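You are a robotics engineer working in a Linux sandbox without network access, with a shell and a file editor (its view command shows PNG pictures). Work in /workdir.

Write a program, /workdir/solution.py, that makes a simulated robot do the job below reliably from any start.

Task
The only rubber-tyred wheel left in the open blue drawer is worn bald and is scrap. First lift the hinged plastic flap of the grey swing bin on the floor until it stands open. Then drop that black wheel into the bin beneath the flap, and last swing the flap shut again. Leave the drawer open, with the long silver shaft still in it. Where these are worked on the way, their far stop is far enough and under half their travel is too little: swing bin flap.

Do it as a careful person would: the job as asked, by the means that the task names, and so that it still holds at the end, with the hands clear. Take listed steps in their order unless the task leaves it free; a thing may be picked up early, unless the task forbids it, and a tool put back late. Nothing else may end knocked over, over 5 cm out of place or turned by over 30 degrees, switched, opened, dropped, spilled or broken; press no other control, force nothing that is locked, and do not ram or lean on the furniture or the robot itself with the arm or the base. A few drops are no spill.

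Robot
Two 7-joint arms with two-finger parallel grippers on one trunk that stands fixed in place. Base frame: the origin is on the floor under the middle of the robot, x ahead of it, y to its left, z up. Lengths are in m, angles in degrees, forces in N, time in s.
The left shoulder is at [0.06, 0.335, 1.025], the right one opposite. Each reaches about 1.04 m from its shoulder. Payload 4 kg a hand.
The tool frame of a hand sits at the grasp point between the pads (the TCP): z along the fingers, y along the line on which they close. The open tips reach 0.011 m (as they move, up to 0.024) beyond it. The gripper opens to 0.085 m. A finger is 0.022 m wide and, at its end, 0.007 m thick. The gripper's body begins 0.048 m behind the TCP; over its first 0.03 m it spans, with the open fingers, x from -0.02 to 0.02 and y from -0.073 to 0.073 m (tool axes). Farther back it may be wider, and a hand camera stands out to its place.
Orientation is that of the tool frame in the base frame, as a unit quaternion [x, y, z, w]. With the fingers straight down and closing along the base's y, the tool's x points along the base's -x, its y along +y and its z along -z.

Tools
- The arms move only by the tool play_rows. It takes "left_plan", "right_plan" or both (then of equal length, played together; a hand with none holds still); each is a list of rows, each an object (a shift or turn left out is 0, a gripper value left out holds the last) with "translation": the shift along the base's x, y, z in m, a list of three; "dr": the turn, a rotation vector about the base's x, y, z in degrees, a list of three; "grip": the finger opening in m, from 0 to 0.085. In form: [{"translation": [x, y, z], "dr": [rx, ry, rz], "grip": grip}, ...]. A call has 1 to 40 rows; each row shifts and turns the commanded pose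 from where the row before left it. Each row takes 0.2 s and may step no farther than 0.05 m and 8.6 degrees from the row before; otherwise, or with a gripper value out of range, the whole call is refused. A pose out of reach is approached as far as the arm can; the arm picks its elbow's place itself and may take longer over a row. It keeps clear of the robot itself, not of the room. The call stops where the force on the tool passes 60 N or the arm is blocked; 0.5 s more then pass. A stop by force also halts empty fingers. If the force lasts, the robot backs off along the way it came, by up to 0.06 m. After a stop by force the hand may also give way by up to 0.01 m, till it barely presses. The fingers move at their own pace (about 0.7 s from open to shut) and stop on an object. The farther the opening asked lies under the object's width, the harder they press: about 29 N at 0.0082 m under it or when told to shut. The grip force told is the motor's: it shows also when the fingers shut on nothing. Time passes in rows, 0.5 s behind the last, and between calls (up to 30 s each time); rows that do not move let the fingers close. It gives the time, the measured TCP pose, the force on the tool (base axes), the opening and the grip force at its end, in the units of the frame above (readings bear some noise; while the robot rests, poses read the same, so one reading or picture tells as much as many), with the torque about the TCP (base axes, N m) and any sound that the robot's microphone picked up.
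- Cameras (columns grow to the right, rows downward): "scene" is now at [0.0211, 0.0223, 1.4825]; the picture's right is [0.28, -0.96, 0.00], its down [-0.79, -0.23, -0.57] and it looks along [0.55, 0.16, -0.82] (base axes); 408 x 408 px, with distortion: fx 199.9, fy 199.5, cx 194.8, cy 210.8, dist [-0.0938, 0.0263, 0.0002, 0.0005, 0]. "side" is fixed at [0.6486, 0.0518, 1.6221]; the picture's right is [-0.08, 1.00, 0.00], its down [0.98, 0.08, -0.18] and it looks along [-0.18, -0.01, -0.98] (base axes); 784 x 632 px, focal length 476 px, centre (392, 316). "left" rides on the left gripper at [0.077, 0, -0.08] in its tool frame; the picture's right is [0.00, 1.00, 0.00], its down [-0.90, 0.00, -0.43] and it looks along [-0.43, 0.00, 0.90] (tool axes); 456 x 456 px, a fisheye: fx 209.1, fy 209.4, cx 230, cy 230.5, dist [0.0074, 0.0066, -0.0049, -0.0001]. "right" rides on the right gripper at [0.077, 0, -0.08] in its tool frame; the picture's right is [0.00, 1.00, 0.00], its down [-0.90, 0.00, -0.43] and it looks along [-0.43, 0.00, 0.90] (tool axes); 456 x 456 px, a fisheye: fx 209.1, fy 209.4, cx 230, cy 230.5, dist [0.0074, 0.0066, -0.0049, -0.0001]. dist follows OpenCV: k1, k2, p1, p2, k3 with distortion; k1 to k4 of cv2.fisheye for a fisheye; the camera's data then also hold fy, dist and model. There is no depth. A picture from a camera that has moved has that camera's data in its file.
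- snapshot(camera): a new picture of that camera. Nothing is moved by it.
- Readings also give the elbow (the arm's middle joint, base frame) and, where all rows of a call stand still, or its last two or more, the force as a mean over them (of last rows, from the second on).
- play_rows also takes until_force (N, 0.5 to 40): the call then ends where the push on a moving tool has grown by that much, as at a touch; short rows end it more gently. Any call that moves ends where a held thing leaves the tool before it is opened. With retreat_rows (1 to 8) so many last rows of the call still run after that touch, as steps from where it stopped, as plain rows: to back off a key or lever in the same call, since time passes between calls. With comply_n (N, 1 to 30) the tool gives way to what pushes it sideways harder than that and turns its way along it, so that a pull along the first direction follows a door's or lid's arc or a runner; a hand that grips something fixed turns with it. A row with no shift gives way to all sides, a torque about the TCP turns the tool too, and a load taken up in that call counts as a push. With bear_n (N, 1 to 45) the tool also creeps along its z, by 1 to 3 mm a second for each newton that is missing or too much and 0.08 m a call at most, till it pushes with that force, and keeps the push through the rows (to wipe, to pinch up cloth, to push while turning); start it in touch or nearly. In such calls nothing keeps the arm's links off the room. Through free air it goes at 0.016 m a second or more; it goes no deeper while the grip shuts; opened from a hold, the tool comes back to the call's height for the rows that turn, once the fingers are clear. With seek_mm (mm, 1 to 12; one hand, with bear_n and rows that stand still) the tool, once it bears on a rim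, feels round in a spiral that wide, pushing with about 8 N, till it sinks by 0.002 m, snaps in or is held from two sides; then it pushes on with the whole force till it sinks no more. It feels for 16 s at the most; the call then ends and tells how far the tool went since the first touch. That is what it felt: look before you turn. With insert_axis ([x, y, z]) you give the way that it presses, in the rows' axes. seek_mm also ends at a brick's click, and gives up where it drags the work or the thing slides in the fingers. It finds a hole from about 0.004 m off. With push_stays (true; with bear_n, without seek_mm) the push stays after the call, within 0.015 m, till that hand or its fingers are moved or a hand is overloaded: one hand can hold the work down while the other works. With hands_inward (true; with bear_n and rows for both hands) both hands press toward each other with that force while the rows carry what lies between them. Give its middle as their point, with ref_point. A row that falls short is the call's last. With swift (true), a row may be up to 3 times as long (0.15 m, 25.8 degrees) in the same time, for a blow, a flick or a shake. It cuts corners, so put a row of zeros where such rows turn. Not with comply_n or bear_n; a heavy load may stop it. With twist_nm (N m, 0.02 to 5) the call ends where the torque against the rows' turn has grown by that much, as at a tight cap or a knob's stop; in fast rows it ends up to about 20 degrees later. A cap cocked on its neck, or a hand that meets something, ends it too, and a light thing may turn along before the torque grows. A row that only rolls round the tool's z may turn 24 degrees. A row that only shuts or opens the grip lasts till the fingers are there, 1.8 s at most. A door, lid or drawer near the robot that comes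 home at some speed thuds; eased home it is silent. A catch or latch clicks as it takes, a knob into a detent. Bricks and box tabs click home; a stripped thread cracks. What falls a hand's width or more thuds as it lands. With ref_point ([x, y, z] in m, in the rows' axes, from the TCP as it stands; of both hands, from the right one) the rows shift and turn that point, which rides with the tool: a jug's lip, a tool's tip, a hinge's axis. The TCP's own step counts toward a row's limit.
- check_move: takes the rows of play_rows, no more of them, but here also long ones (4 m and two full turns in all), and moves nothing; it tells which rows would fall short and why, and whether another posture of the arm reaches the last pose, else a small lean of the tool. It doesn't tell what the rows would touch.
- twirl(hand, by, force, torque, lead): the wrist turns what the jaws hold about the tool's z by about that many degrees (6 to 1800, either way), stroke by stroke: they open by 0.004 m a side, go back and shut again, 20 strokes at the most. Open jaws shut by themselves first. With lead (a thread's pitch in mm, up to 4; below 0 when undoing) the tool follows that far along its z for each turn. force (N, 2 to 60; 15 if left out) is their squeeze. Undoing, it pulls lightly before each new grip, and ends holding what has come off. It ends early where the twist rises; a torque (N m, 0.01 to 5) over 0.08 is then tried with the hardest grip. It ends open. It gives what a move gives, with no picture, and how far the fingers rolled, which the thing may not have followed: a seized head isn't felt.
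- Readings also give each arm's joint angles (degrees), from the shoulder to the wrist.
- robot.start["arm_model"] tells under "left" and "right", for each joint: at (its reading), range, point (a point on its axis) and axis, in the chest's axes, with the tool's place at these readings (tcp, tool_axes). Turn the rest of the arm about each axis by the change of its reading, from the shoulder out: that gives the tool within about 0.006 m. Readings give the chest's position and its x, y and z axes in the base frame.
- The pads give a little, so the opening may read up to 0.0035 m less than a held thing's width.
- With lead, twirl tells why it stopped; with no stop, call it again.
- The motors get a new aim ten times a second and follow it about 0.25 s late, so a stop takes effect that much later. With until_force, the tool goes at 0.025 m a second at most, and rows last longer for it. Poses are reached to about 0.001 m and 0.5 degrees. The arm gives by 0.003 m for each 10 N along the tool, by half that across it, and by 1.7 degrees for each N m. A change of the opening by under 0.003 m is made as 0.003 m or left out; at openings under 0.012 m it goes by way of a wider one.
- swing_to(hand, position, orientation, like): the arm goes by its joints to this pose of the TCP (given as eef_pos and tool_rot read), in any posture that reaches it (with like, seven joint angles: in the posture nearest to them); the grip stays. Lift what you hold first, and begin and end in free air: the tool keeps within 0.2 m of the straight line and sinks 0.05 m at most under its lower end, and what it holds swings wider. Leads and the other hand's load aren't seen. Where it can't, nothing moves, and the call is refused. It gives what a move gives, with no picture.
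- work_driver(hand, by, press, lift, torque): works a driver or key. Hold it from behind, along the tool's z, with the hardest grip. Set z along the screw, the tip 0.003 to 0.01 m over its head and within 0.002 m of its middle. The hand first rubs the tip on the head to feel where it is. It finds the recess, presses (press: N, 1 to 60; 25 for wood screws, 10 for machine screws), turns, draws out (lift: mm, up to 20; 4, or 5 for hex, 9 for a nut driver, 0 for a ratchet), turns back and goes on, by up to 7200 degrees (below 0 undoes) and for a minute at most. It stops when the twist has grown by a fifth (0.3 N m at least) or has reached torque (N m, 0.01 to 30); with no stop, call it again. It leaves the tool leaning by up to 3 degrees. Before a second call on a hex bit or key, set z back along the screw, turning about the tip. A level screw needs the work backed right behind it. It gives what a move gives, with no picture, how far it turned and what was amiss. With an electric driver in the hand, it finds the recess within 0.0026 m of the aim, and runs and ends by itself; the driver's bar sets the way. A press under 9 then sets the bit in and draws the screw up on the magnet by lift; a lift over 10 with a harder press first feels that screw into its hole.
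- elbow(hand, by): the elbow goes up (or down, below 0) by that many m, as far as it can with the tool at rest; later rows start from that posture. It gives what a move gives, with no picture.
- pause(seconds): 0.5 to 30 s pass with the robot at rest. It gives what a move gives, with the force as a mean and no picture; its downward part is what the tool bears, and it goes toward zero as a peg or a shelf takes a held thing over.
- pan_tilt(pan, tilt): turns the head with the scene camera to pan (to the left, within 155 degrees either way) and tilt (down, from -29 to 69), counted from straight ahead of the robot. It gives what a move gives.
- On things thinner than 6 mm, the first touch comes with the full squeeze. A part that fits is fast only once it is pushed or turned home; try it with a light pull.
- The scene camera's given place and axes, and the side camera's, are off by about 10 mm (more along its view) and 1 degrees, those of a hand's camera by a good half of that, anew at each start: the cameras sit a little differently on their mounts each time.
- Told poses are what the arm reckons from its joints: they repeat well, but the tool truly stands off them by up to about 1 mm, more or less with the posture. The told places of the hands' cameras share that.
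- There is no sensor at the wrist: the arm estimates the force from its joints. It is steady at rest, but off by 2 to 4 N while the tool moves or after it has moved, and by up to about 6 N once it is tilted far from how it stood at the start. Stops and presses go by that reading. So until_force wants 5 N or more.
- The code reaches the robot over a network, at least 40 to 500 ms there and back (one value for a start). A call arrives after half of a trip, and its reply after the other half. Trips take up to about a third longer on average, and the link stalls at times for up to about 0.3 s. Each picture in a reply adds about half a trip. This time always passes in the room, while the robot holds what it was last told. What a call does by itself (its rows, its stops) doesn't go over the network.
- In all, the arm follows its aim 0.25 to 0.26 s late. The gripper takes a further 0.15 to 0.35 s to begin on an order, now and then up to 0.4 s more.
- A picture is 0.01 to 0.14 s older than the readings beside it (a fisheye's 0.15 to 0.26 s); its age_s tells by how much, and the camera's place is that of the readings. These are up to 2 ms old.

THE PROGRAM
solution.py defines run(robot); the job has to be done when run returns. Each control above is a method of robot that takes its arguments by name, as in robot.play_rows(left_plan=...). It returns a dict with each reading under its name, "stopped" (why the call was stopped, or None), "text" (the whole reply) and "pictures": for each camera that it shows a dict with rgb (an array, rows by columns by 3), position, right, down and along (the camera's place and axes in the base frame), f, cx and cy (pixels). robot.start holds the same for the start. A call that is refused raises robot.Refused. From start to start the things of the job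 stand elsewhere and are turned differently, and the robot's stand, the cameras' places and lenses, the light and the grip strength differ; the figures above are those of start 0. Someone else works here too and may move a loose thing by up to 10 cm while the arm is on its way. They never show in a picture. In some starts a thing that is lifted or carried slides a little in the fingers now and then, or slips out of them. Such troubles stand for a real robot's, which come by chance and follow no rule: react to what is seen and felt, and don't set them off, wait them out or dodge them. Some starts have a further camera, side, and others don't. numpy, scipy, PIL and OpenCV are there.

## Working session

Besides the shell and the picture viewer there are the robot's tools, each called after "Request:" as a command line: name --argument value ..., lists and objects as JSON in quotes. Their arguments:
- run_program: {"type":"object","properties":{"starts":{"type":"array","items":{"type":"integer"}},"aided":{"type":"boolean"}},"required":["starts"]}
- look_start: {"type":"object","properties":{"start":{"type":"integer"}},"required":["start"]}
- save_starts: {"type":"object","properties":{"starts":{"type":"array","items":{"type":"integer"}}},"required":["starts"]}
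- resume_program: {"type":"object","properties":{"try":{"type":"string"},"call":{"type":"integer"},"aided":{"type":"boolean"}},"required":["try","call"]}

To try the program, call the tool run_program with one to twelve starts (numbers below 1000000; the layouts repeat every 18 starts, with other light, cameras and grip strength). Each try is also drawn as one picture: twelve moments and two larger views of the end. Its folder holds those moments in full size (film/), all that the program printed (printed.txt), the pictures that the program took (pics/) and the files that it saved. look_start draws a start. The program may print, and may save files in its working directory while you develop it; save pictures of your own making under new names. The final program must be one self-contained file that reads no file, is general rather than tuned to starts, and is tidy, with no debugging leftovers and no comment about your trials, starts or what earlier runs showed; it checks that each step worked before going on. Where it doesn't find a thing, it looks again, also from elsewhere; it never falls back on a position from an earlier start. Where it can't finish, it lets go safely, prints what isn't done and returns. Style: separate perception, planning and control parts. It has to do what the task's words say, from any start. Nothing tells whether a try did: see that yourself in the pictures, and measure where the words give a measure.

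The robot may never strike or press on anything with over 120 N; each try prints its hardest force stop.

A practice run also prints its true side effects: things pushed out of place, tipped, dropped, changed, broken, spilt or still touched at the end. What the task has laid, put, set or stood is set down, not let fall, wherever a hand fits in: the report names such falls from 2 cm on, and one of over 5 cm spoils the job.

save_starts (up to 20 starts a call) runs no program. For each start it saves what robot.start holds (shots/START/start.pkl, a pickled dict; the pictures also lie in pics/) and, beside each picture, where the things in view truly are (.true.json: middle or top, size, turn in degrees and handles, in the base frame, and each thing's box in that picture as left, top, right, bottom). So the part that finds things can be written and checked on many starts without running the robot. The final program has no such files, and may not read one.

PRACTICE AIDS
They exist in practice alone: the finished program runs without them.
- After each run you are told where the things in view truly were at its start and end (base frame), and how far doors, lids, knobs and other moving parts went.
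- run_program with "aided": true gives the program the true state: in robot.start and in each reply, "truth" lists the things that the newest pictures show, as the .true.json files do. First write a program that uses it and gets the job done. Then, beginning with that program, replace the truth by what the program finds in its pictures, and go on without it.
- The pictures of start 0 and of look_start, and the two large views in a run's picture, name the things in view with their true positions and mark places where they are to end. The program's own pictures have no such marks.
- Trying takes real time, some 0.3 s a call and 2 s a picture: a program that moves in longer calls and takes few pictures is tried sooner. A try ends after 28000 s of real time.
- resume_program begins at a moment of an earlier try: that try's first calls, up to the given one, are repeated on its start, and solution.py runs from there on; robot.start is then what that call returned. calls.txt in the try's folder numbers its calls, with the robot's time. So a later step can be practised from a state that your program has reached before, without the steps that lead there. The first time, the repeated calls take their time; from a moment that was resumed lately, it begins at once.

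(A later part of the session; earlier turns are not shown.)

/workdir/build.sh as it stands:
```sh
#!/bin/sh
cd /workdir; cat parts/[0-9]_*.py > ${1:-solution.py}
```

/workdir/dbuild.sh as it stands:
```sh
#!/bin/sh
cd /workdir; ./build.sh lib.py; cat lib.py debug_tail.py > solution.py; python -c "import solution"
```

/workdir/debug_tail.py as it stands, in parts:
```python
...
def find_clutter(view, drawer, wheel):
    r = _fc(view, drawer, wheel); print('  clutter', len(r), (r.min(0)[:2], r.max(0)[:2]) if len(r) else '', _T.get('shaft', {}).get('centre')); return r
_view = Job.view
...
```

View /workdir/runs/006_start0/film.png

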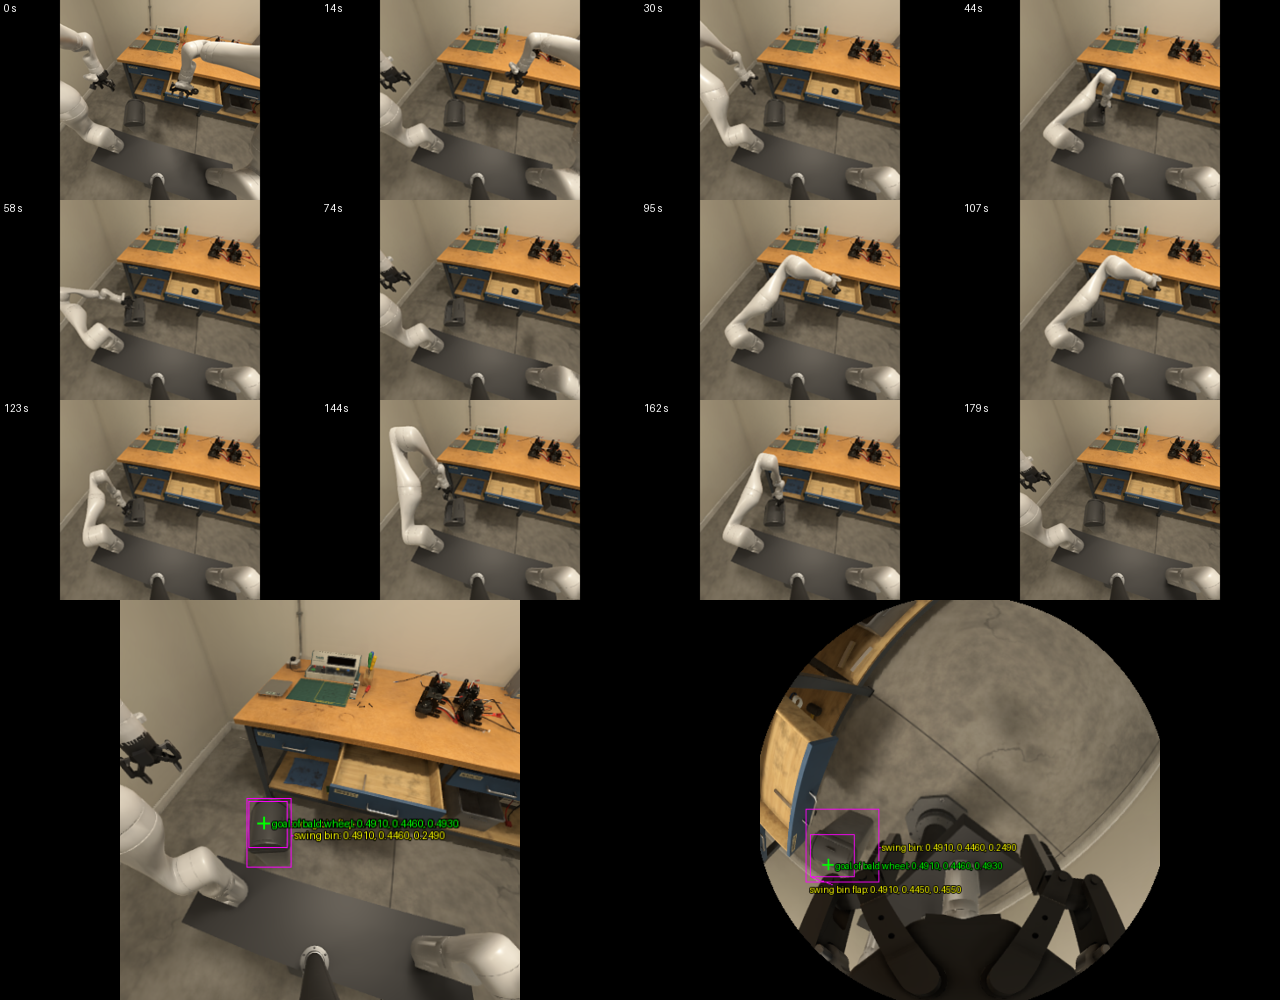

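```bash
cd /workdir; sed -i "s/_T.get('shaft', {})/_T.get('hex shaft', {})/" debug_tail.py; ./dbuild.sh
```

```text
(no output)
```

Request:
run_program --starts '[1,2,3,4,5,6]' --aided true

```text
start 1: the program ran to its end; ended at 164 s after 70 calls; force stops 0; side effects: none; picture: runs/007_start1/film.png
truly, at the start (base frame, m): swing bin flap middle [0.644, 0.554, 0.456], turned to 0.0 degrees (shut 0.0, open -62.0); bald wheel middle [0.744, -0.207, 0.702], turned 90.0 degrees; swing bin middle [0.642, 0.555, 0.249], turned 78.0 degrees
truly, at the end (base frame, m): swing bin flap middle [0.642, 0.555, 0.455], turned to 2.9 degrees (shut 0.0, open -62.0); bald wheel middle [0.598, 0.524, 0.017], turned 55.0 degrees; swing bin middle [0.641, 0.555, 0.249], turned 77.0 degrees
truly, parts that move: swing bin flap turns from 0 (shut) to -62 (open) degrees: 0 at the start, -59.7 to 2.9 on the way, 2.9 at the end; wheel drawer slides from 0 (shut) to 400 (open) mm: 300 at the start, 299.9 to 300 on the way, 299.9 at the end; gear drawer slides from 0 (shut) to 400 (open) mm: 0 at the start, 0 to 0 on the way, 0 at the end
.986],lean=14,q=[21. 35.  3. 70.  2. 61. -4.],goal=None)
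  locate_drawer[7] Drawer(0.5921,-0.1450,-0.1,0.279) 101/110 0.3s
  locate_wheel[7] Wheel[ 0.743 -0.206] 55/60 ERR [-1.262  1.02   0.5  ] 0.1s
  clutter 48 (array([ 0.682, -0.047]), array([ 0.797, -0.041])) [0.74, -0.045, 0.695]
t=74.3 cpu=14 approach Plan(left,floor,op=0.085,cost=0.92,p=[ 0.725 -0.184  0.793],lean=38,q=[ 30.  67. -10.  53.  -5.  24.  22.],goal=None)
  locate_wheel[8] Wheel[ 0.743 -0.207] 44/60 ERR [-1.316  0.313  0.5  ] 0.1s
  clutter 0  [0.74, -0.045, 0.695]
    rows left n=20  open=0.0851 F=[-1.3, -2.1, -2.8] p=[0.7428, -0.2065, 0.7125]
    rows left n=1 0.055 open=0.0701 F=[-1.8, -2.6, -2.1] p=[0.7427, -0.2067, 0.713]
    rows left n=9  open=0.0701 F=[-0.3, -3.2, -2.6] p=[0.7244, -0.1847, 0.7927]
t=97.9 cpu=15 approach Plan(left,None,op=0.085,cost=0.35,p=[0.58  0.565 0.599],lean=15,q=[-33.  67.  -8.  92.  -3.   8.  34.],goal=None)
    path left 4 len 84
  follow_bin[9] Bin(0.6430,0.5525,77.4,a=59.1) 73/84 ERR 2.0 -2.5 yaw 0.1 true angle -59.4 0.1s
    rows left n=19  open=0.0701 F=[-0.1, -2.5, -1.5] p=[0.5861, 0.5662, 0.4297]
    rows left n=1 0.085 open=0.0851 F=[0.0, -2.4, -0.6] p=[0.5861, 0.5661, 0.4298]
    TEXT play_rows heard: thud
    rows left n=12  open=0.0851 F=[-0.9, -1.3, -0.9] p=[0.5796, 0.5661, 0.5995]
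t=122.1 cpu=17 approach Plan(left,None,op=0.085,cost=2.25,p=[0.591 0.543 0.733],lean=15,q=[-28.  51.  -6.  96.  -2.  20.  11.],goal=None)
  locate_bin[10] Bin(0.6438,0.5531,77.3,a=58.9) 96/103 ERR 2.8 -1.9 yaw -0.1 true angle -59.4 3.0s
Done: drop the wheel into the bin.
t=127.7 cpu=21 approach Plan(left,flap,op=0.0,cost=0.16,p=[0.664 0.543 0.613],lean=10,q=[-19.  70.   0.  73.   0.  27.  -1.],goal=-2.0)
    rows left n=1 0.0 open=0.0 F=[-0.6, -1.7, -0.8] p=[0.5913, 0.5428, 0.7335]
  follow_bin[11] Bin(0.6418,0.5533,77.4,a=58.8) 64/73 ERR 0.8 -1.7 yaw 0.0 true angle -59.4 0.1s
    rows left n=15  open=0.0 F=[-1.3, -1.6, -1.2] p=[0.6747, 0.5449, 0.5527]
    rows left n=18  open=0.0 F=[-0.8, -1.9, 1.4] p=[0.7047, 0.538, 0.4936]
    TEXT play_rows heard: thud
    rows left n=9  open=0.0 F=[0.0, 2.1, -1.3] p=[0.7049, 0.533, 0.5535]
t=148.8 cpu=23 approach Plan(left,None,op=0.085,cost=0.05,p=[0.605 0.528 0.73 ],lean=9,q=[-18.  53.   2.  88.   1.  30.   3.],goal=None)
    rows left n=1 0.085 open=0.0848 F=[-1.9, -1.7, -1.3] p=[0.6048, 0.5283, 0.7304]
  locate_bin[12] Bin(0.6425,0.5534,76.4,a=-2.0) 130/154 ERR 1.5 -1.6 yaw -0.9 true angle 2.9 2.9s
Done: swing the flap shut.

start 2: the program ran to its end; ended at 316 s after 122 calls; force stops 0; side effects: none; picture: runs/007_start2/film.png
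truly, at the start (base frame, m): swing bin flap middle [0.475, 0.232, 0.456], turned to 0.0 degrees (shut 0.0, open -62.0); bald wheel middle [0.766, -0.363, 0.702], turned -32.0 degrees; swing bin middle [0.477, 0.232, 0.249], turned -101.0 degrees; hex shaft middle [0.74, -0.095, 0.695], turned -90.0 degrees; wheel drawer middle [0.805, -0.195, 0.71], slid to 0.3 (shut 0.0, open 0.4)
truly, at the end (base frame, m): swing bin flap middle [0.47, 0.232, 0.456], turned to 0.4 degrees (shut 0.0, open -62.0); bald wheel middle [0.507, 0.121, 0.04], turned -20.0 degrees; swing bin middle [0.472, 0.231, 0.249], turned -101.0 degrees
truly, parts that move: swing bin flap turns from 0 (shut) to -62 (open) degrees: 0 at the start, -62 to 0.6 on the way, 0.4 at the end; wheel drawer slides from 0 (shut) to 400 (open) mm: 300 at the start, 299.9 to 300 on the way, 299.9 at the end
 2. 60.  1.],goal=None)
  locate_drawer[13] Drawer(0.5945,-0.1978,0.1,0.280) 95/110 0.3s
  locate_wheel[13] Wheel[ 0.768 -0.366] 60/60 ERR [ 2.45  -2.912  0.5  ] 0.1s
  clutter 48 (array([ 0.684, -0.099]), array([ 0.799, -0.094])) [0.74, -0.095, 0.695]
t=214.5 cpu=32 approach Plan(right,floor,op=0.085,cost=0.71,p=[ 0.761 -0.357  0.8  ],lean=15,q=[  7.  60.  10.  55.   4.  56. -54.],goal=None)
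  locate_wheel[14] Wheel[ 0.767 -0.365] 52/60 ERR [ 0.504 -2.104  0.5  ] 0.1s
  clutter 0  [0.74, -0.095, 0.695]
    rows right n=20  open=0.0851 F=[-0.3, -0.2, -0.4] p=[0.7665, -0.3647, 0.7111]
    rows right n=1 0.055 open=0.07 F=[0.4, -0.4, -0.1] p=[0.7665, -0.3647, 0.7118]
    rows right n=9  open=0.07 F=[0.9, 0.9, -2.5] p=[0.7587, -0.3552, 0.7998]
t=236.1 cpu=33 approach Plan(right,None,op=0.085,cost=0.55,p=[0.514 0.159 0.598],lean=15,q=[ 58.  75.  11.  63.   3.  33. -58.],goal=None)
    path right 4 len 60
  follow_bin[15] Bin(0.4717,0.2290,258.8,a=60.3) 49/55 ERR -0.3 -1.0 yaw 0.4 true angle -61.4 0.1s
    rows right n=13  open=0.07 F=[-0.6, 0.1, -0.1] p=[0.5206, 0.1585, 0.4892]
    rows right n=1 0.085 open=0.0851 F=[-0.4, 0.8, 0.6] p=[0.5206, 0.1585, 0.4892]
    TEXT play_rows heard: thud
    rows right n=8  open=0.0851 F=[-0.4, 0.4, -1.3] p=[0.5155, 0.1587, 0.5988]
t=258.7 cpu=35 approach Plan(right,None,op=0.085,cost=2.37,p=[0.413 0.209 0.731],lean=9,q=[ 60.  59.   3.  71.   2.  42. -45.],goal=None)
  locate_bin[16] Bin(0.4739,0.2300,258.4,a=59.2) 87/103 ERR 1.9 -1.0 yaw -0.1 true angle -61.0 3.0s
Done: drop the wheel into the bin.
t=265.4 cpu=42 approach Plan(right,flap,op=0.0,cost=0.05,p=[0.434 0.232 0.615],lean=10,q=[ 60.  75.   1.  59.   8.  39. -45.],goal=-2.0)
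    rows right n=1 0.0 open=0.0 F=[0.1, -0.7, -0.6] p=[0.4136, 0.2094, 0.7315]
  follow_bin[17] Bin(0.4723,0.2301,258.7,a=59.9) 74/87 ERR 0.3 -0.9 yaw 0.2 true angle -61.0 0.1s
    rows right n=15  open=0.0 F=[0.5, 0.7, 1.1] p=[0.4361, 0.236, 0.5544]
    rows right n=18  open=0.0 F=[0.0, -0.3, 1.2] p=[0.4039, 0.2427, 0.4938]
    TEXT play_rows heard: thud
    rows right n=9  open=0.0 F=[-0.2, 0.1, 0.1] p=[0.3883, 0.2414, 0.5522]
t=292.4 cpu=44 approach Plan(right,None,op=0.085,cost=0.04,p=[0.426 0.232 0.722],lean=9,q=[ 63.  66.   7.  57.   3.  54. -47.],goal=None)
    rows right n=1 0.085 open=0.0851 F=[-0.5, 1.0, -0.8] p=[0.4269, 0.2321, 0.7225]
  locate_bin[18] Bin(0.4738,0.2293,258.3,a=-0.4) 143/154 ERR 1.8 -1.7 yaw -0.2 true angle 0.4 2.8s
Done: swing the flap shut.
    path right 3 len 117

start 3: the program ran to its end; ended at 223 s after 84 calls; force stops 0; side effects: none; picture: runs/007_start3/film.png
truly, at the start (base frame, m): swing bin flap middle [0.554, 0.274, 0.456], turned to 0.0 degrees (shut 0.0, open -62.0); bald wheel middle [0.828, -0.207, 0.702], turned 113.0 degrees; swing bin middle [0.552, 0.273, 0.249], turned 121.0 degrees; hex shaft middle [0.79, -0.045, 0.695], turned -90.0 degrees; wheel drawer middle [0.855, -0.145, 0.71], slid to 0.3 (shut 0.0, open 0.4)
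truly, at the end (base frame, m): swing bin flap middle [0.554, 0.273, 0.456], turned to 1.3 degrees (shut 0.0, open -62.0); bald wheel middle [0.506, 0.245, 0.017], turned 170.0 degrees; swing bin middle [0.552, 0.272, 0.249], turned 121.0 degrees
truly, parts that move: swing bin flap turns from 0 (shut) to -62 (open) degrees: 0 at the start, -62 to 1.3 on the way, 1.3 at the end; wheel drawer slides from 0 (shut) to 400 (open) mm: 300 at the start, 300 to 300 on the way, 300 at the end
wer[7] Drawer(0.6445,-0.1432,-0.3,0.280) 86/108 0.3s
  locate_wheel[7] Wheel[ 0.83  -0.207] 60/60 ERR [1.693 0.428 0.5  ] 0.1s
  clutter 48 (array([ 0.735, -0.046]), array([ 0.85, -0.04])) [0.79, -0.045, 0.695]
t=104.9 cpu=15 approach Plan(right,floor,op=0.085,cost=0.38,p=[ 0.812 -0.21   0.799],lean=23,q=[ 9. 60. -0. 58. -0. 39.  1.],goal=None)
  locate_wheel[8] Wheel[ 0.829 -0.207] 47/60 ERR [1.486 0.361 0.5  ] 0.1s
  clutter 53 (array([ 0.74 , -0.051]), array([ 0.85 , -0.035])) [0.79, -0.045, 0.695]
    rows right n=20  open=0.0852 F=[-1.4, -3.1, 2.2] p=[0.8289, -0.2075, 0.7118]
    rows right n=1 0.055 open=0.0704 F=[-1.7, -3.0, 1.8] p=[0.829, -0.2074, 0.7118]
    rows right n=10  open=0.0704 F=[-0.4, -3.8, -0.4] p=[0.8115, -0.2103, 0.7988]
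t=124.9 cpu=16 approach Plan(right,None,op=0.085,cost=0.22,p=[0.493 0.231 0.597],lean=30,q=[46. 74. -7. 77.  4. -1. 10.],goal=None)
    path right 4 len 56
  follow_bin[9] Bin(0.5539,0.2728,120.7,a=60.9) 67/77 ERR 1.9 1.8 yaw -0.4 true angle -61.7 0.1s
    rows right n=19  open=0.0704 F=[-2.5, -3.3, 0.2] p=[0.5004, 0.2391, 0.4295]
    rows right n=1 0.085 open=0.0852 F=[-2.4, -3.9, 1.0] p=[0.4995, 0.24, 0.4284]
    TEXT play_rows heard: thud
    rows right n=12  open=0.0852 F=[-0.7, -4.3, -2.2] p=[0.4946, 0.231, 0.5964]
t=151.2 cpu=19 approach Plan(right,None,op=0.085,cost=2.33,p=[0.509 0.175 0.694],lean=28,q=[40. 61. -9. 87.  2.  6. 16.],goal=None)
  OFF by 0.0010 m, 3.6 deg
  locate_bin[10] Bin(0.5545,0.2752,120.8,a=60.1) 94/105 ERR 2.5 3.2 yaw -0.7 true angle -61.0 3.1s
Done: drop the wheel into the bin.
t=157.1 cpu=25 approach Plan(left,flap,op=0.0,cost=0.15,p=[0.59  0.29  0.616],lean=10,q=[ 3. 70. -1. 73.  0. 47. -4.],goal=-2.0)
    path right 4 len 94
    rows left n=1 0.0 open=0.0 F=[-0.1, -0.3, 0.6] p=[0.2799, 0.5897, 1.053]
  follow_bin[11] Bin(0.5513,0.2698,121.1,a=60.6) 66/75 ERR -0.7 -2.2 yaw -0.3 true angle -61.0 0.1s
    rows left n=16  open=0.0 F=[-0.2, -0.4, 0.0] p=[0.5816, 0.2871, 0.5545]
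    rows left n=18  open=0.0 F=[0.5, 0.2, 1.6] p=[0.6115, 0.3045, 0.4942]
    TEXT play_rows heard: thud
    rows left n=9  open=0.0 F=[1.0, 0.2, -1.7] p=[0.6258, 0.309, 0.552]
t=193.6 cpu=27 approach Plan(left,None,op=0.085,cost=0.14,p=[0.595 0.316 0.711],lean=12,q=[ -7.  60.  -8.  75.  -1.  54. 123.],goal=None)
    rows left n=1 0.085 open=0.0852 F=[1.1, 1.4, 0.1] p=[0.5948, 0.3158, 0.711]
  locate_bin[12] Bin(0.5512,0.2688,121.6,a=-1.8) 146/154 ERR -0.8 -3.2 yaw 0.1 true angle 1.3 2.9s
Done: swing the flap shut.

start 4: the program ran to its end; ended at 226 s after 95 calls; force stops 0; side effects: none; picture: runs/007_start4/film.png
truly, at the start (base frame, m): swing bin flap middle [0.744, 0.513, 0.456], turned to 0.0 degrees (shut 0.0, open -62.0); bald wheel middle [0.826, -0.189, 0.702], turned -131.0 degrees; swing bin middle [0.744, 0.511, 0.249], turned -175.0 degrees
truly, at the end (base frame, m): swing bin flap middle [0.744, 0.513, 0.456], turned to -0.9 degrees (shut 0.0, open -62.0); bald wheel middle [0.753, 0.447, 0.039], turned 152.0 degrees; swing bin middle [0.744, 0.511, 0.249], turned -175.0 degrees
truly, parts that move: swing bin flap turns from 0 (shut) to -62 (open) degrees: 0 at the start, -62 to 0 on the way, -0.9 at the end; wheel drawer slides from 0 (shut) to 400 (open) mm: 300 at the start, 300 to 300 on the way, 300 at the end; gear drawer slides from 0 (shut) to 400 (open) mm: 0 at the start, 0 to 0 on the way, 0 at the end; module two wheel turns from 0 (shut) to 360 (open) degrees: -0 at the start, -0 to -0 on the way, -0 at the end; parts scale tare button slides from 0 (shut) to 2 (open) mm: -0 at the start, -0 to -0 on the way, -0 at the end
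],lean=15,q=[11. 42. -3. 56. -2. 68.  2.],goal=None)
  locate_drawer[9] Drawer(0.6447,-0.1447,0.0,0.279) 105/110 0.3s
  locate_wheel[9] Wheel[ 0.827 -0.188] 41/60 ERR [1.355 0.825 0.5  ] 0.2s
  clutter 61 (array([ 0.735, -0.046]), array([ 0.855, -0.036])) [0.79, -0.045, 0.695]
t=122.4 cpu=21 approach Plan(left,floor,op=0.085,cost=1.57,p=[ 0.799 -0.165  0.784],lean=52,q=[ 26.  72. -13.  57.   1.   1.  14.],goal=None)
    path left 3 len 74
  OFF by 0.0002 m, 4.6 deg
  locate_wheel[10] Wheel[ 0.825 -0.188] 54/60 ERR [-1.147  0.912  0.5  ] 0.1s
  clutter 0  [0.79, -0.045, 0.695]
    rows left n=19  open=0.0847 F=[0.5, 0.9, -1.6] p=[0.8244, -0.1875, 0.712]
    rows left n=1 0.055 open=0.0703 F=[0.1, 0.7, -0.9] p=[0.8241, -0.1876, 0.7125]
    rows left n=9  open=0.0703 F=[-1.4, 2.0, -0.9] p=[0.7966, -0.1645, 0.7839]
t=148.3 cpu=22 approach Plan(left,None,op=0.085,cost=0.46,p=[0.74  0.434 0.59 ],lean=30,q=[ 15.  81.  27.  65.   5.  26. 103.],goal=None)
    path left 7 len 121
  follow_bin[11] Bin(0.7440,0.5111,184.8,a=62.4) 68/77 ERR -0.0 0.1 yaw -0.3 true angle -62.0 0.1s
    rows left n=19  open=0.0703 F=[-0.5, -0.1, 1.1] p=[0.7448, 0.4426, 0.4223]
    rows left n=1 0.085 open=0.0847 F=[-0.2, -0.3, 2.4] p=[0.7447, 0.443, 0.4225]
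    TEXT play_rows heard: thud
    rows left n=12  open=0.0847 F=[0.2, -0.3, 1.0] p=[0.7397, 0.4327, 0.5892]
t=179.6 cpu=24 approach Plan(left,None,op=0.085,cost=2.39,p=[0.701 0.505 0.724],lean=11,q=[-8. 61. 10. 69. -5. 41. 62.],goal=None)
  locate_bin[12] Bin(0.7443,0.5126,185.2,a=60.8) 102/105 ERR 0.3 1.6 yaw 0.1 true angle -62.0 2.9s
Done: drop the wheel into the bin.
t=186.4 cpu=29 approach Plan(left,flap,op=0.0,cost=0.15,p=[0.717 0.549 0.611],lean=25,q=[-36.  76. -19.  68.  -4.  21.  57.],goal=-2.0)
    rows left n=1 0.0 open=0.0 F=[-0.3, -0.7, -0.2] p=[0.7004, 0.5056, 0.7238]
  follow_bin[13] Bin(0.7435,0.5122,185.1,a=61.2) 63/64 ERR -0.5 1.2 yaw -0.0 true angle -62.0 0.1s
    rows left n=14  open=0.0 F=[-0.2, 0.2, 0.7] p=[0.736, 0.5469, 0.5557]
    rows left n=18  open=0.0 F=[0.8, -0.2, 0.9] p=[0.7323, 0.5797, 0.4917]
    rows left n=9  open=0.0 F=[-0.2, -0.1, -1.3] p=[0.7127, 0.5944, 0.5462]
t=208.8 cpu=30 approach Plan(left,None,op=0.085,cost=0.06,p=[0.675 0.558 0.707],lean=16,q=[-32.  64. -12.  69.  -4.  39.  61.],goal=None)
    rows left n=1 0.085 open=0.0851 F=[0.5, 0.2, 1.2] p=[0.676, 0.558, 0.7073]
  locate_bin[14] Bin(0.7443,0.5121,185.0,a=0.4) 137/154 ERR 0.3 1.1 yaw -0.2 true angle -0.9 3.1s
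Done: swing the flap shut.

start 5: the program ran to its end; ended at 191 s after 75 calls; force stops 0; side effects: none; picture: runs/007_start5/film.png
truly, at the start (base frame, m): swing bin flap middle [0.624, 0.476, 0.456], turned to 0.0 degrees (shut 0.0, open -62.0); bald wheel middle [0.787, -0.163, 0.702], turned -52.0 degrees; swing bin middle [0.623, 0.478, 0.249], turned 28.0 degrees; hex shaft middle [0.74, -0.045, 0.695], turned -90.0 degrees; wheel drawer middle [0.805, -0.145, 0.71], slid to 0.3 (shut 0.0, open 0.4)
truly, at the end (base frame, m): swing bin flap middle [0.624, 0.477, 0.456], turned to 0.7 degrees (shut 0.0, open -62.0); bald wheel middle [0.607, 0.401, 0.017], turned -76.0 degrees; swing bin middle [0.623, 0.478, 0.249], turned 28.0 degrees
truly, parts that move: swing bin flap turns from 0 (shut) to -62 (open) degrees: 0 at the start, -62 to 0.7 on the way, 0.7 at the end; wheel drawer slides from 0 (shut) to 400 (open) mm: 300 at the start, 299.9 to 300 on the way, 299.9 at the end
None)
  locate_drawer[7] Drawer(0.5932,-0.1450,0.2,0.278) 103/110 0.3s
  locate_wheel[7] Wheel[ 0.787 -0.162] 43/60 ERR [0.305 1.008 0.5  ] 0.2s
  clutter 56 (array([ 0.658, -0.046]), array([0.798, 0.009])) [0.74, -0.045, 0.695]
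t=80.9 cpu=14 approach Plan(left,floor,op=0.085,cost=0.77,p=[ 0.759 -0.146  0.789],lean=45,q=[38. 65.  6. 64.  1.  7. -9.],goal=None)
    path left 3 len 90
  locate_wheel[8] Wheel[ 0.787 -0.163] 45/60 ERR [0.006 0.372 0.5  ] 0.1s
  clutter 39 (array([ 0.734, -0.365]), array([0.879, 0.025])) [0.74, -0.045, 0.695]
    rows left n=20  open=0.0851 F=[-0.2, 0.9, 0.8] p=[0.7865, -0.1617, 0.7124]
    rows left n=1 0.055 open=0.0703 F=[-1.0, 0.0, 1.2] p=[0.7874, -0.1618, 0.7128]
    rows left n=9  open=0.0703 F=[0.8, 0.0, -1.6] p=[0.7586, -0.1464, 0.7877]
t=108.7 cpu=16 approach Plan(left,None,op=0.085,cost=0.17,p=[0.594 0.536 0.598],lean=0,q=[-19.  70.   3.  76.  -6.  34. -80.],goal=None)
    path left 5 len 95
  follow_bin[9] Bin(0.6244,0.4779,27.4,a=61.6) 65/72 ERR 1.4 -1.1 yaw 0.1 true angle -62.0 0.1s
    rows left n=19  open=0.07 F=[0.2, 0.3, -0.7] p=[0.5935, 0.5392, 0.4278]
    rows left n=1 0.085 open=0.0851 F=[0.2, 0.4, 0.2] p=[0.5936, 0.5391, 0.428]
    TEXT play_rows heard: thud
    rows left n=12  open=0.0851 F=[0.1, 1.5, -0.4] p=[0.5944, 0.539, 0.5976]
t=138.6 cpu=18 approach Plan(left,None,op=0.085,cost=2.36,p=[0.626 0.468 0.732],lean=4,q=[ -14.   55.    3.   80.   -9.   42. -128.],goal=None)
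  locate_bin[10] Bin(0.6241,0.4788,27.6,a=61.5) 87/103 ERR 1.1 0.8 yaw 0.2 true angle -61.9 3.2s
Done: drop the wheel into the bin.
t=145.9 cpu=24 approach Plan(left,flap,op=0.0,cost=0.08,p=[0.631 0.445 0.616],lean=10,q=[  -1.   67.   11.   83.   -6.   25. -140.],goal=-2.0)
    rows left n=1 0.0 open=0.0 F=[-0.7, 1.2, 0.5] p=[0.6262, 0.4684, 0.7328]
  follow_bin[11] Bin(0.6246,0.4784,27.6,a=62.0) 81/91 ERR 1.6 0.4 yaw 0.3 true angle -61.9 0.1s
    rows left n=15  open=0.0 F=[0.7, 0.4, 0.1] p=[0.6382, 0.4476, 0.555]
    rows left n=18  open=0.0 F=[-0.6, 0.8, 0.5] p=[0.655, 0.4174, 0.4944]
    TEXT play_rows heard: thud
    rows left n=9  open=0.0 F=[-0.3, 0.6, -0.8] p=[0.6531, 0.4018, 0.5522]
t=169.4 cpu=26 approach Plan(left,None,op=0.085,cost=0.06,p=[0.645 0.416 0.716],lean=12,q=[   3.   61.   11.   72.    3.   49. -120.],goal=None)
    rows left n=1 0.085 open=0.0851 F=[0.9, 0.7, -0.7] p=[0.6443, 0.4161, 0.7159]
  locate_bin[12] Bin(0.6238,0.4789,27.2,a=-0.9) 138/154 ERR 0.8 0.9 yaw -0.2 true angle 0.7 3.0s
Done: swing the flap shut.

start 6: the program ran to its end; ended at 230 s after 85 calls; force stops 0; side effects: none; picture: runs/007_start6/film.png
truly, at the start (base frame, m): swing bin flap middle [0.435, 0.314, 0.456], turned to 0.0 degrees (shut 0.0, open -62.0); bald wheel middle [0.672, -0.141, 0.702], turned -105.0 degrees; swing bin middle [0.435, 0.316, 0.249], turned -8.0 degrees; hex shaft middle [0.74, 0.005, 0.695], turned -90.0 degrees; wheel drawer middle [0.805, -0.095, 0.71], slid to 0.3 (shut 0.0, open 0.4)
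truly, at the end (base frame, m): swing bin flap middle [0.435, 0.315, 0.455], turned to 1.8 degrees (shut 0.0, open -62.0); bald wheel middle [0.453, 0.347, 0.017], turned -38.0 degrees; swing bin middle [0.435, 0.316, 0.249], turned -8.0 degrees
truly, parts that move: swing bin flap turns from 0 (shut) to -62 (open) degrees: 0 at the start, -62 to 1.8 on the way, 1.8 at the end; wheel drawer slides from 0 (shut) to 400 (open) mm: 300 at the start, 300 to 300 on the way, 300 at the end
.3s
  locate_wheel[7] Wheel[ 0.672 -0.141] 60/60 ERR [-0.02  -0.347  0.5  ] 0.2s
  clutter 50 (array([0.684, 0.003]), array([0.799, 0.013])) [0.74, 0.005, 0.695]
t=114.8 cpu=19 approach Plan(right,floor,op=0.085,cost=1.13,p=[ 0.678 -0.142  0.8  ],lean=8,q=[ 18.  65.   8.  42. -10.  80. -22.],goal=None)
  locate_wheel[8] Wheel[ 0.671 -0.14 ] 58/60 ERR [-0.732  1.282  0.5  ] 0.2s
  clutter 73 (array([0.679, 0.003]), array([0.799, 0.013])) [0.74, 0.005, 0.695]
    rows right n=20  open=0.085 F=[-0.5, 0.4, -0.2] p=[0.6714, -0.1391, 0.7099]
    rows right n=1 0.055 open=0.0698 F=[-1.0, -0.1, -0.8] p=[0.6717, -0.1396, 0.7106]
    rows right n=9  open=0.0698 F=[-2.1, 1.1, -3.0] p=[0.6765, -0.1406, 0.7991]
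t=142.5 cpu=20 approach Plan(right,None,op=0.085,cost=0.71,p=[0.438 0.359 0.594],lean=30,q=[62. 81.  2. 56. -2. 13. -1.],goal=None)
    path right 4 len 66
  follow_bin[9] Bin(0.4339,0.3144,351.3,a=61.7) 38/44 ERR -1.1 -1.6 yaw -0.1 true angle -61.4 0.1s
    rows right n=9  open=0.0698 F=[-2.0, 1.2, -2.5] p=[0.4409, 0.3718, 0.516]
    rows right n=1 0.085 open=0.085 F=[-2.1, 1.1, -1.7] p=[0.4408, 0.3718, 0.5162]
    TEXT play_rows heard: thud
    rows right n=6  open=0.085 F=[0.4, 0.1, -3.6] p=[0.4359, 0.3622, 0.594]
t=164.9 cpu=22 approach Plan(right,None,op=0.085,cost=2.45,p=[0.46  0.171 0.769],lean=22,q=[ 36.  55. -12.  80. -14.  34. -48.],goal=None)
    path right 3 len 47
  locate_bin[10] Bin(0.4324,0.3126,351.6,a=59.9) 106/118 ERR -2.6 -3.4 yaw -0.4 true angle -61.3 3.1s
Done: drop the wheel into the bin.
t=173.9 cpu=32 approach Plan(right,flap,op=0.0,cost=0.12,p=[0.426 0.272 0.613],lean=10,q=[ 57.  77.   1.  52.  -7.  42. -62.],goal=-2.0)
    rows right n=1 0.0 open=0.0 F=[-0.5, 1.3, -2.4] p=[0.4604, 0.171, 0.7693]
    path right 3 len 28
  follow_bin[11] Bin(0.4333,0.3167,351.8,a=60.5) 61/64 ERR -1.7 0.7 yaw -0.1 true angle -61.3 0.1s
    rows right n=15  open=0.0 F=[-1.3, 0.6, -0.2] p=[0.428, 0.2791, 0.5514]
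    rows right n=18  open=0.0 F=[-2.8, -0.1, -0.5] p=[0.4229, 0.2493, 0.4906]
    TEXT play_rows heard: thud
    rows right n=9  open=0.0 F=[-0.6, 0.5, -3.4] p=[0.4214, 0.2345, 0.5506]
t=206.1 cpu=34 approach Plan(right,None,op=0.085,cost=0.05,p=[0.397 0.293 0.709],lean=9,q=[ 63.  69.  -2.  52.   7.  51. -52.],goal=None)
    rows right n=1 0.085 open=0.085 F=[-1.1, 0.6, -1.0] p=[0.3973, 0.293, 0.7083]
  locate_bin[12] Bin(0.4339,0.3173,352.1,a=-1.8) 145/154 ERR -1.1 1.3 yaw 0.2 true angle 1.8 3.1s
Done: swing the flap shut.
    path right 3 len 116
```

```bash
cd /workdir; cut -c1-230 runs/007_start2/printed.txt | head -75; echo ======; cut -c1-230 runs/007_start4/printed.txt | head -32
```

```text
t=0.0 cpu=2 approach Plan(right,None,op=0.085,cost=0.14,p=[ 0.69  -0.212  0.994],lean=9,q=[  5.  43. -11.  55.   6.  75.  32.],goal=None)
  locate_drawer[3] Drawer(0.5946,-0.1968,0.1,0.278) 92/104 0.3s
t=22.6 cpu=5 approach Plan(right,None,op=0.085,cost=0.08,p=[0.48  0.198 0.724],lean=7,q=[46. 65. -9. 58.  5. 51. 38.],goal=None)
    path right 3 len 41
  locate_bin[4] Bin(0.4772,0.2307,78.6,a=0.3) 142/154 ERR 0.2 -1.3 yaw -179.9 true angle 0.0 0.5s
  tab signals [[0.0233, 0.0418]] None
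t=33.4 cpu=7 approach Plan(right,None,op=0.085,cost=0.79,p=[0.465 0.094 0.687],lean=30,q=[ 17.  63. -28. 100.  -0.   2. 126.],goal=None)
  OFF by 0.0006 m, 3.1 deg
  locate_bin[5] Bin(0.4771,0.2335,78.8,a=0.5) 142/154 ERR 0.1 1.5 yaw -179.6 true angle 0.0 0.4s
  tab signals [[0.0233, 0.0418], [0.029, 0.0591]] None
t=46.5 cpu=9 approach Plan(left,None,op=0.085,cost=1.15,p=[0.523 0.323 0.703],lean=21,q=[ -16.   57.   -9.   92.  -15.   45. -111.],goal=None)
    path right 4 len 126
  locate_bin[6] Bin(0.4771,0.2288,78.6,a=0.7) 146/154 ERR 0.1 -3.2 yaw -179.8 true angle 0.0 0.4s
  tab signals [[0.0233, 0.0418], [0.029, 0.0591], [0.0109, 0.0741]] 1
Done: find the drawer and the bin.
t=72.4 cpu=11 approach Plan(left,tab,op=0.085,cost=0.67,p=[0.394 0.246 0.509],lean=14,q=[ 11.  77.  -3. 102.  12.  16. -12.],goal=64.0)
    path left 3 len 96
  follow_bin[7] None 0.1s
t=85.9 cpu=13 approach Plan(left,None,op=0.085,cost=0.14,p=[0.498 0.187 0.717],lean=9,q=[  20.   52.   -2.   95.   10.   41. -134.],goal=None)
    path left 3 len 122
  locate_bin[8] Bin(0.4760,0.2296,258.4,a=-0.2) 150/154 ERR -1.0 -2.4 yaw -0.1 true angle 0.0 3.0s
t=100.5 cpu=17 approach Plan(left,tab,op=0.085,cost=0.66,p=[0.393 0.247 0.509],lean=14,q=[ 11.  77.  -4. 102.  12.  16. -12.],goal=64.0)
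    path left 4 len 120
  follow_bin[9] None 0.1s
    rows left n=12  open=0.0851 F=[0.6, 1.8, 0.3] p=[0.3809, 0.2491, 0.4615]
    rows left n=1 0.067 open=0.0749 F=[-0.4, 0.2, 1.5] p=[0.3817, 0.2486, 0.4618]
    rows left n=24  open=0.0749 F=[-2.8, 0.8, -1.4] p=[0.4073, 0.2436, 0.5624]
    rows left n=1 0.085 open=0.0851 F=[-1.0, 0.3, -0.4] p=[0.409, 0.2434, 0.5627]
    rows left n=8  open=0.0851 F=[-2.2, 0.2, 0.2] p=[0.4448, 0.2366, 0.5978]
t=135.1 cpu=19 approach Plan(left,None,op=0.085,cost=2.43,p=[0.571 0.209 0.703],lean=25,q=[ 11.  71.  -4.  53.   2.  81. 150.],goal=None)
    path left 3 len 154
  locate_bin[10] Bin(0.4747,0.2303,258.5,a=58.7) 100/105 ERR -1.3 0.3 yaw 0.0 true angle -59.5 3.0s
t=152.0 cpu=24 approach Plan(left,tab,op=0.085,cost=0.19,p=[0.421 0.241 0.604],lean=21,q=[13. 66. -1. 96.  0. 38. -2.],goal=64.0)
  follow_bin[11] Bin(0.4743,0.2297,258.7,a=59.4) 54/65 ERR -1.7 -0.3 yaw 0.2 true angle -59.5 0.1s
    rows left n=13  open=0.0851 F=[-0.1, 0.7, -0.1] p=[0.4022, 0.2437, 0.5561]
    rows left n=1 0.067 open=0.0749 F=[-0.9, -0.6, 0.9] p=[0.4026, 0.2439, 0.556]
    rows left n=6  open=0.0749 F=[-2.3, 0.4, -10.7] p=[0.4096, 0.2432, 0.5619]
    rows left n=1 0.085 open=0.0851 F=[-0.7, 0.5, -0.3] p=[0.4088, 0.2427, 0.562]
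    rows left n=8  open=0.0851 F=[-0.9, 0.1, -0.3] p=[0.4335, 0.238, 0.6104]
t=186.2 cpu=26 approach Plan(left,None,op=0.085,cost=2.38,p=[0.502 0.248 0.725],lean=11,q=[ 5. 51. -4. 95. -2. 44. 68.],goal=None)
  locate_bin[12] Bin(0.4713,0.2305,258.3,a=60.3) 98/105 ERR -0.7 0.5 yaw -0.2 true angle -61.4 3.1s
Done: lift the flap open.
t=196.5 cpu=30 approach Plan(right,None,op=0.085,cost=0.10,p=[ 0.655 -0.199  0.989],lean=14,q=[15. 33.  2. 73.  2. 60.  1.],goal=None)
  locate_drawer[13] Drawer(0.5945,-0.1978,0.1,0.280) 95/110 0.3s
  locate_wheel[13] Wheel[ 0.768 -0.366] 60/60 ERR [ 2.45  -2.912  0.5  ] 0.1s
  clutter 48 (array([ 0.684, -0.099]), array([ 0.799, -0.094])) [0.74, -0.095, 0.695]
t=214.5 cpu=32 approach Plan(right,floor,op=0.085,cost=0.71,p=[ 0.761 -0.357  0.8  ],lean=15,q=[  7.  60.  10.  55.   4.  56. -54.],goal=None)
  locate_wheel[14] Wheel[ 0.767 -0.365] 52/60 ERR [ 0.504 -2.104  0.5  ] 0.1s
  clutter 0  [0.74, -0.095, 0.695]
    rows right n=20  open=0.0851 F=[-0.3, -0.2, -0.4] p=[0.7665, -0.3647, 0.7111]
    rows right n=1 0.055 open=0.07 F=[0.4, -0.4, -0.1] p=[0.7665, -0.3647, 0.7118]
    rows right n=9  open=0.07 F=[0.9, 0.9, -2.5] p=[0.7587, -0.3552, 0.7998]
t=236.1 cpu=33 approach Plan(right,None,op=0.085,cost=0.55,p=[0.514 0.159 0.598],lean=15,q=[ 58.  75.  11.  63.   3.  33. -58.],goal=None)
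    path right 4 len 60
  follow_bin[15] Bin(0.4717,0.2290,258.8,a=60.3) 49/55 ERR -0.3 -1.0 yaw 0.4 true angle -61.4 0.1s
    rows right n=13  open=0.07 F=[-0.6, 0.1, -0.1] p=[0.5206, 0.1585, 0.4892]
    rows right n=1 0.085 open=0.0851 F=[-0.4, 0.8, 0.6] p=[0.5206, 0.1585, 0.4892]
    TEXT play_rows heard: thud
    rows right n=8  open=0.0851 F=[-0.4, 0.4, -1.3] p=[0.5155, 0.1587, 0.5988]
t=258.7 cpu=35 approach Plan(right,None,op=0.085,cost=2.37,p=[0.413 0.209 0.731],lean=9,q=[ 60.  59.   3.  71.   2.  42. -45.],goal=None)
  locate_bin[16] Bin(0.4739,0.2300,258.4,a=59.2) 87/103 ERR 1.9 -1.0 yaw -0.1 true angle -61.0 3.0s
Done: drop the wheel into the bin.
t=265.4 cpu=42 approach Plan(right,flap,op=0.0,cost=0.05,p=[0.434 0.232 0.615],lean=10,q=[ 60.  75.   1.  59.   8.  39. -45.],goal=-2.0)
    rows right n=1 0.0 open=0.0 F=[0.1, -0.7, -0.6] p=[0.4136, 0.2094, 0.7315]
  follow_bin[17] Bin(0.4723,0.2301,258.7,a=59.9) 74/87 ERR 0.3 -0.9 yaw 0.2 true angle -61.0 0.1s
    rows right n=15  open=0.0 F=[0.5, 0.7, 1.1] p=[0.4361, 0.236, 0.5544]
    rows right n=18  open=0.0 F=[0.0, -0.3, 1.2] p=[0.4039, 0.2427, 0.4938]
    TEXT play_rows heard: thud
    rows right n=9  open=0.0 F=[-0.2, 0.1, 0.1] p=[0.3883, 0.2414, 0.5522]
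t=292.4 cpu=44 approach Plan(right,None,op=0.085,cost=0.04,p=[0.426 0.232 0.722],lean=9,q=[ 63.  66.   7.  57.   3.  54. -47.],goal=None)
    rows right n=1 0.085 open=0.0851 F=[-0.5, 1.0, -0.8] p=[0.4269, 0.2321, 0.7225]
  locate_bin[18] Bin(0.4738,0.2293,258.3,a=-0.4) 143/154 ERR 1.8 -1.7 yaw -0.2 true angle 0.4 2.8s
Done: swing the flap shut.
    path right 3 len 117
======
t=0.0 cpu=2 approach Plan(right,None,op=0.085,cost=0.14,p=[ 0.717 -0.101  0.993],lean=15,q=[16. 47. -3. 47. -2. 72. 28.],goal=None)
  locate_drawer[3] Drawer(0.6444,-0.1430,0.0,0.279) 86/101 0.3s
t=20.8 cpu=4 approach Plan(left,None,op=0.085,cost=0.12,p=[0.669 0.503 0.708],lean=15,q=[-20.  58.  -4.  82.  -1.  25.   4.],goal=None)
  locate_bin[4] Bin(0.7436,0.5121,5.0,a=0.4) 145/154 ERR -0.4 1.1 yaw 179.9 true angle 0.0 0.4s
  tab signals [[0.0457, 0.1244]] 1
Done: find the drawer and the bin.
t=34.6 cpu=6 approach Plan(left,tab,op=0.0,cost=1.25,p=[0.672 0.63  0.492],lean=35,q=[-55.  96. -34.  63.   2.  11. -16.],goal=64.0)
    rows left n=1 0.0 open=0.0 F=[-0.6, 0.7, -0.2] p=[0.6689, 0.5027, 0.708]
    path left 3 len 38
  OFF by 0.0006 m, 3.6 deg
  follow_bin[5] Bin(0.7434,0.5095,185.3,a=-0.3) 58/66 ERR -0.6 -1.5 yaw 0.2 true angle 0.0 0.1s
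    rows left n=14  open=0.0 F=[-0.6, 3.7, -2.2] p=[0.6987, 0.6159, 0.4566]
    rows left n=30  open=0.0 F=[-1.2, 0.4, 4.0] p=[0.7031, 0.5762, 0.5712]
    rows left n=9  open=0.0 F=[-1.1, 0.5, 3.5] p=[0.6785, 0.5507, 0.5996]
t=58.2 cpu=8 approach Plan(left,None,op=0.085,cost=2.47,p=[0.691 0.423 0.701],lean=26,q=[ 17.  66.  27.  75.   1.  36. -51.],goal=None)
    path left 3 len 71
    rows left n=1 0.085 open=0.0851 F=[0.4, 0.3, 0.1] p=[0.6913, 0.4225, 0.7011]
  locate_bin[6] Bin(0.7433,0.5141,185.3,a=30.1) 109/114 ERR -0.7 3.1 yaw 0.1 true angle -31.1 2.8s
t=70.5 cpu=13 approach Plan(left,tab,op=0.0,cost=0.89,p=[0.683 0.642 0.559],lean=25,q=[-43.  85. -15.  52. -15.  36.  -6.],goal=64.0)
    rows left n=1 0.0 open=0.0 F=[0.4, 0.3, 0.1] p=[0.6913, 0.4225, 0.7011]
    path left 4 len 60
  follow_bin[7] Bin(0.7439,0.5101,185.3,a=30.2) 57/65 ERR -0.1 -0.9 yaw 0.2 true angle -31.1 0.1s
    rows left n=13  open=0.0 F=[-2.0, 4.0, -1.6] p=[0.7015, 0.6214, 0.5171]
    rows left n=18  open=0.0 F=[0.2, 2.8, -1.7] p=[0.7047, 0.5913, 0.5737]
    rows left n=9  open=0.0 F=[-1.1, 0.9, -0.6] p=[0.6859, 0.6103, 0.622]
t=97.0 cpu=15 approach Plan(left,None,op=0.085,cost=2.39,p=[0.719 0.489 0.724],lean=11,q=[-9. 66.  0. 56. 12. 53. 18.],goal=None)
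    path left 3 len 32
    rows left n=1 0.085 open=0.0847 F=[-0.1, 0.5, -0.2] p=[0.7197, 0.4889, 0.7237]
  locate_bin[8] Bin(0.7438,0.5126,185.2,a=60.2) 100/104 ERR -0.2 1.6 yaw 0.1 true angle -62.0 3.1s
Done: lift the flap open.
t=106.4 cpu=19 approach Plan(right,None,op=0.085,cost=0.12,p=[ 0.71  -0.168  0.994],lean=15,q=[11. 42. -3. 56. -2. 68.  2.],goal=None)
  locate_drawer[9] Drawer(0.6447,-0.1447,0.0,0.279) 105/110 0.3s
```

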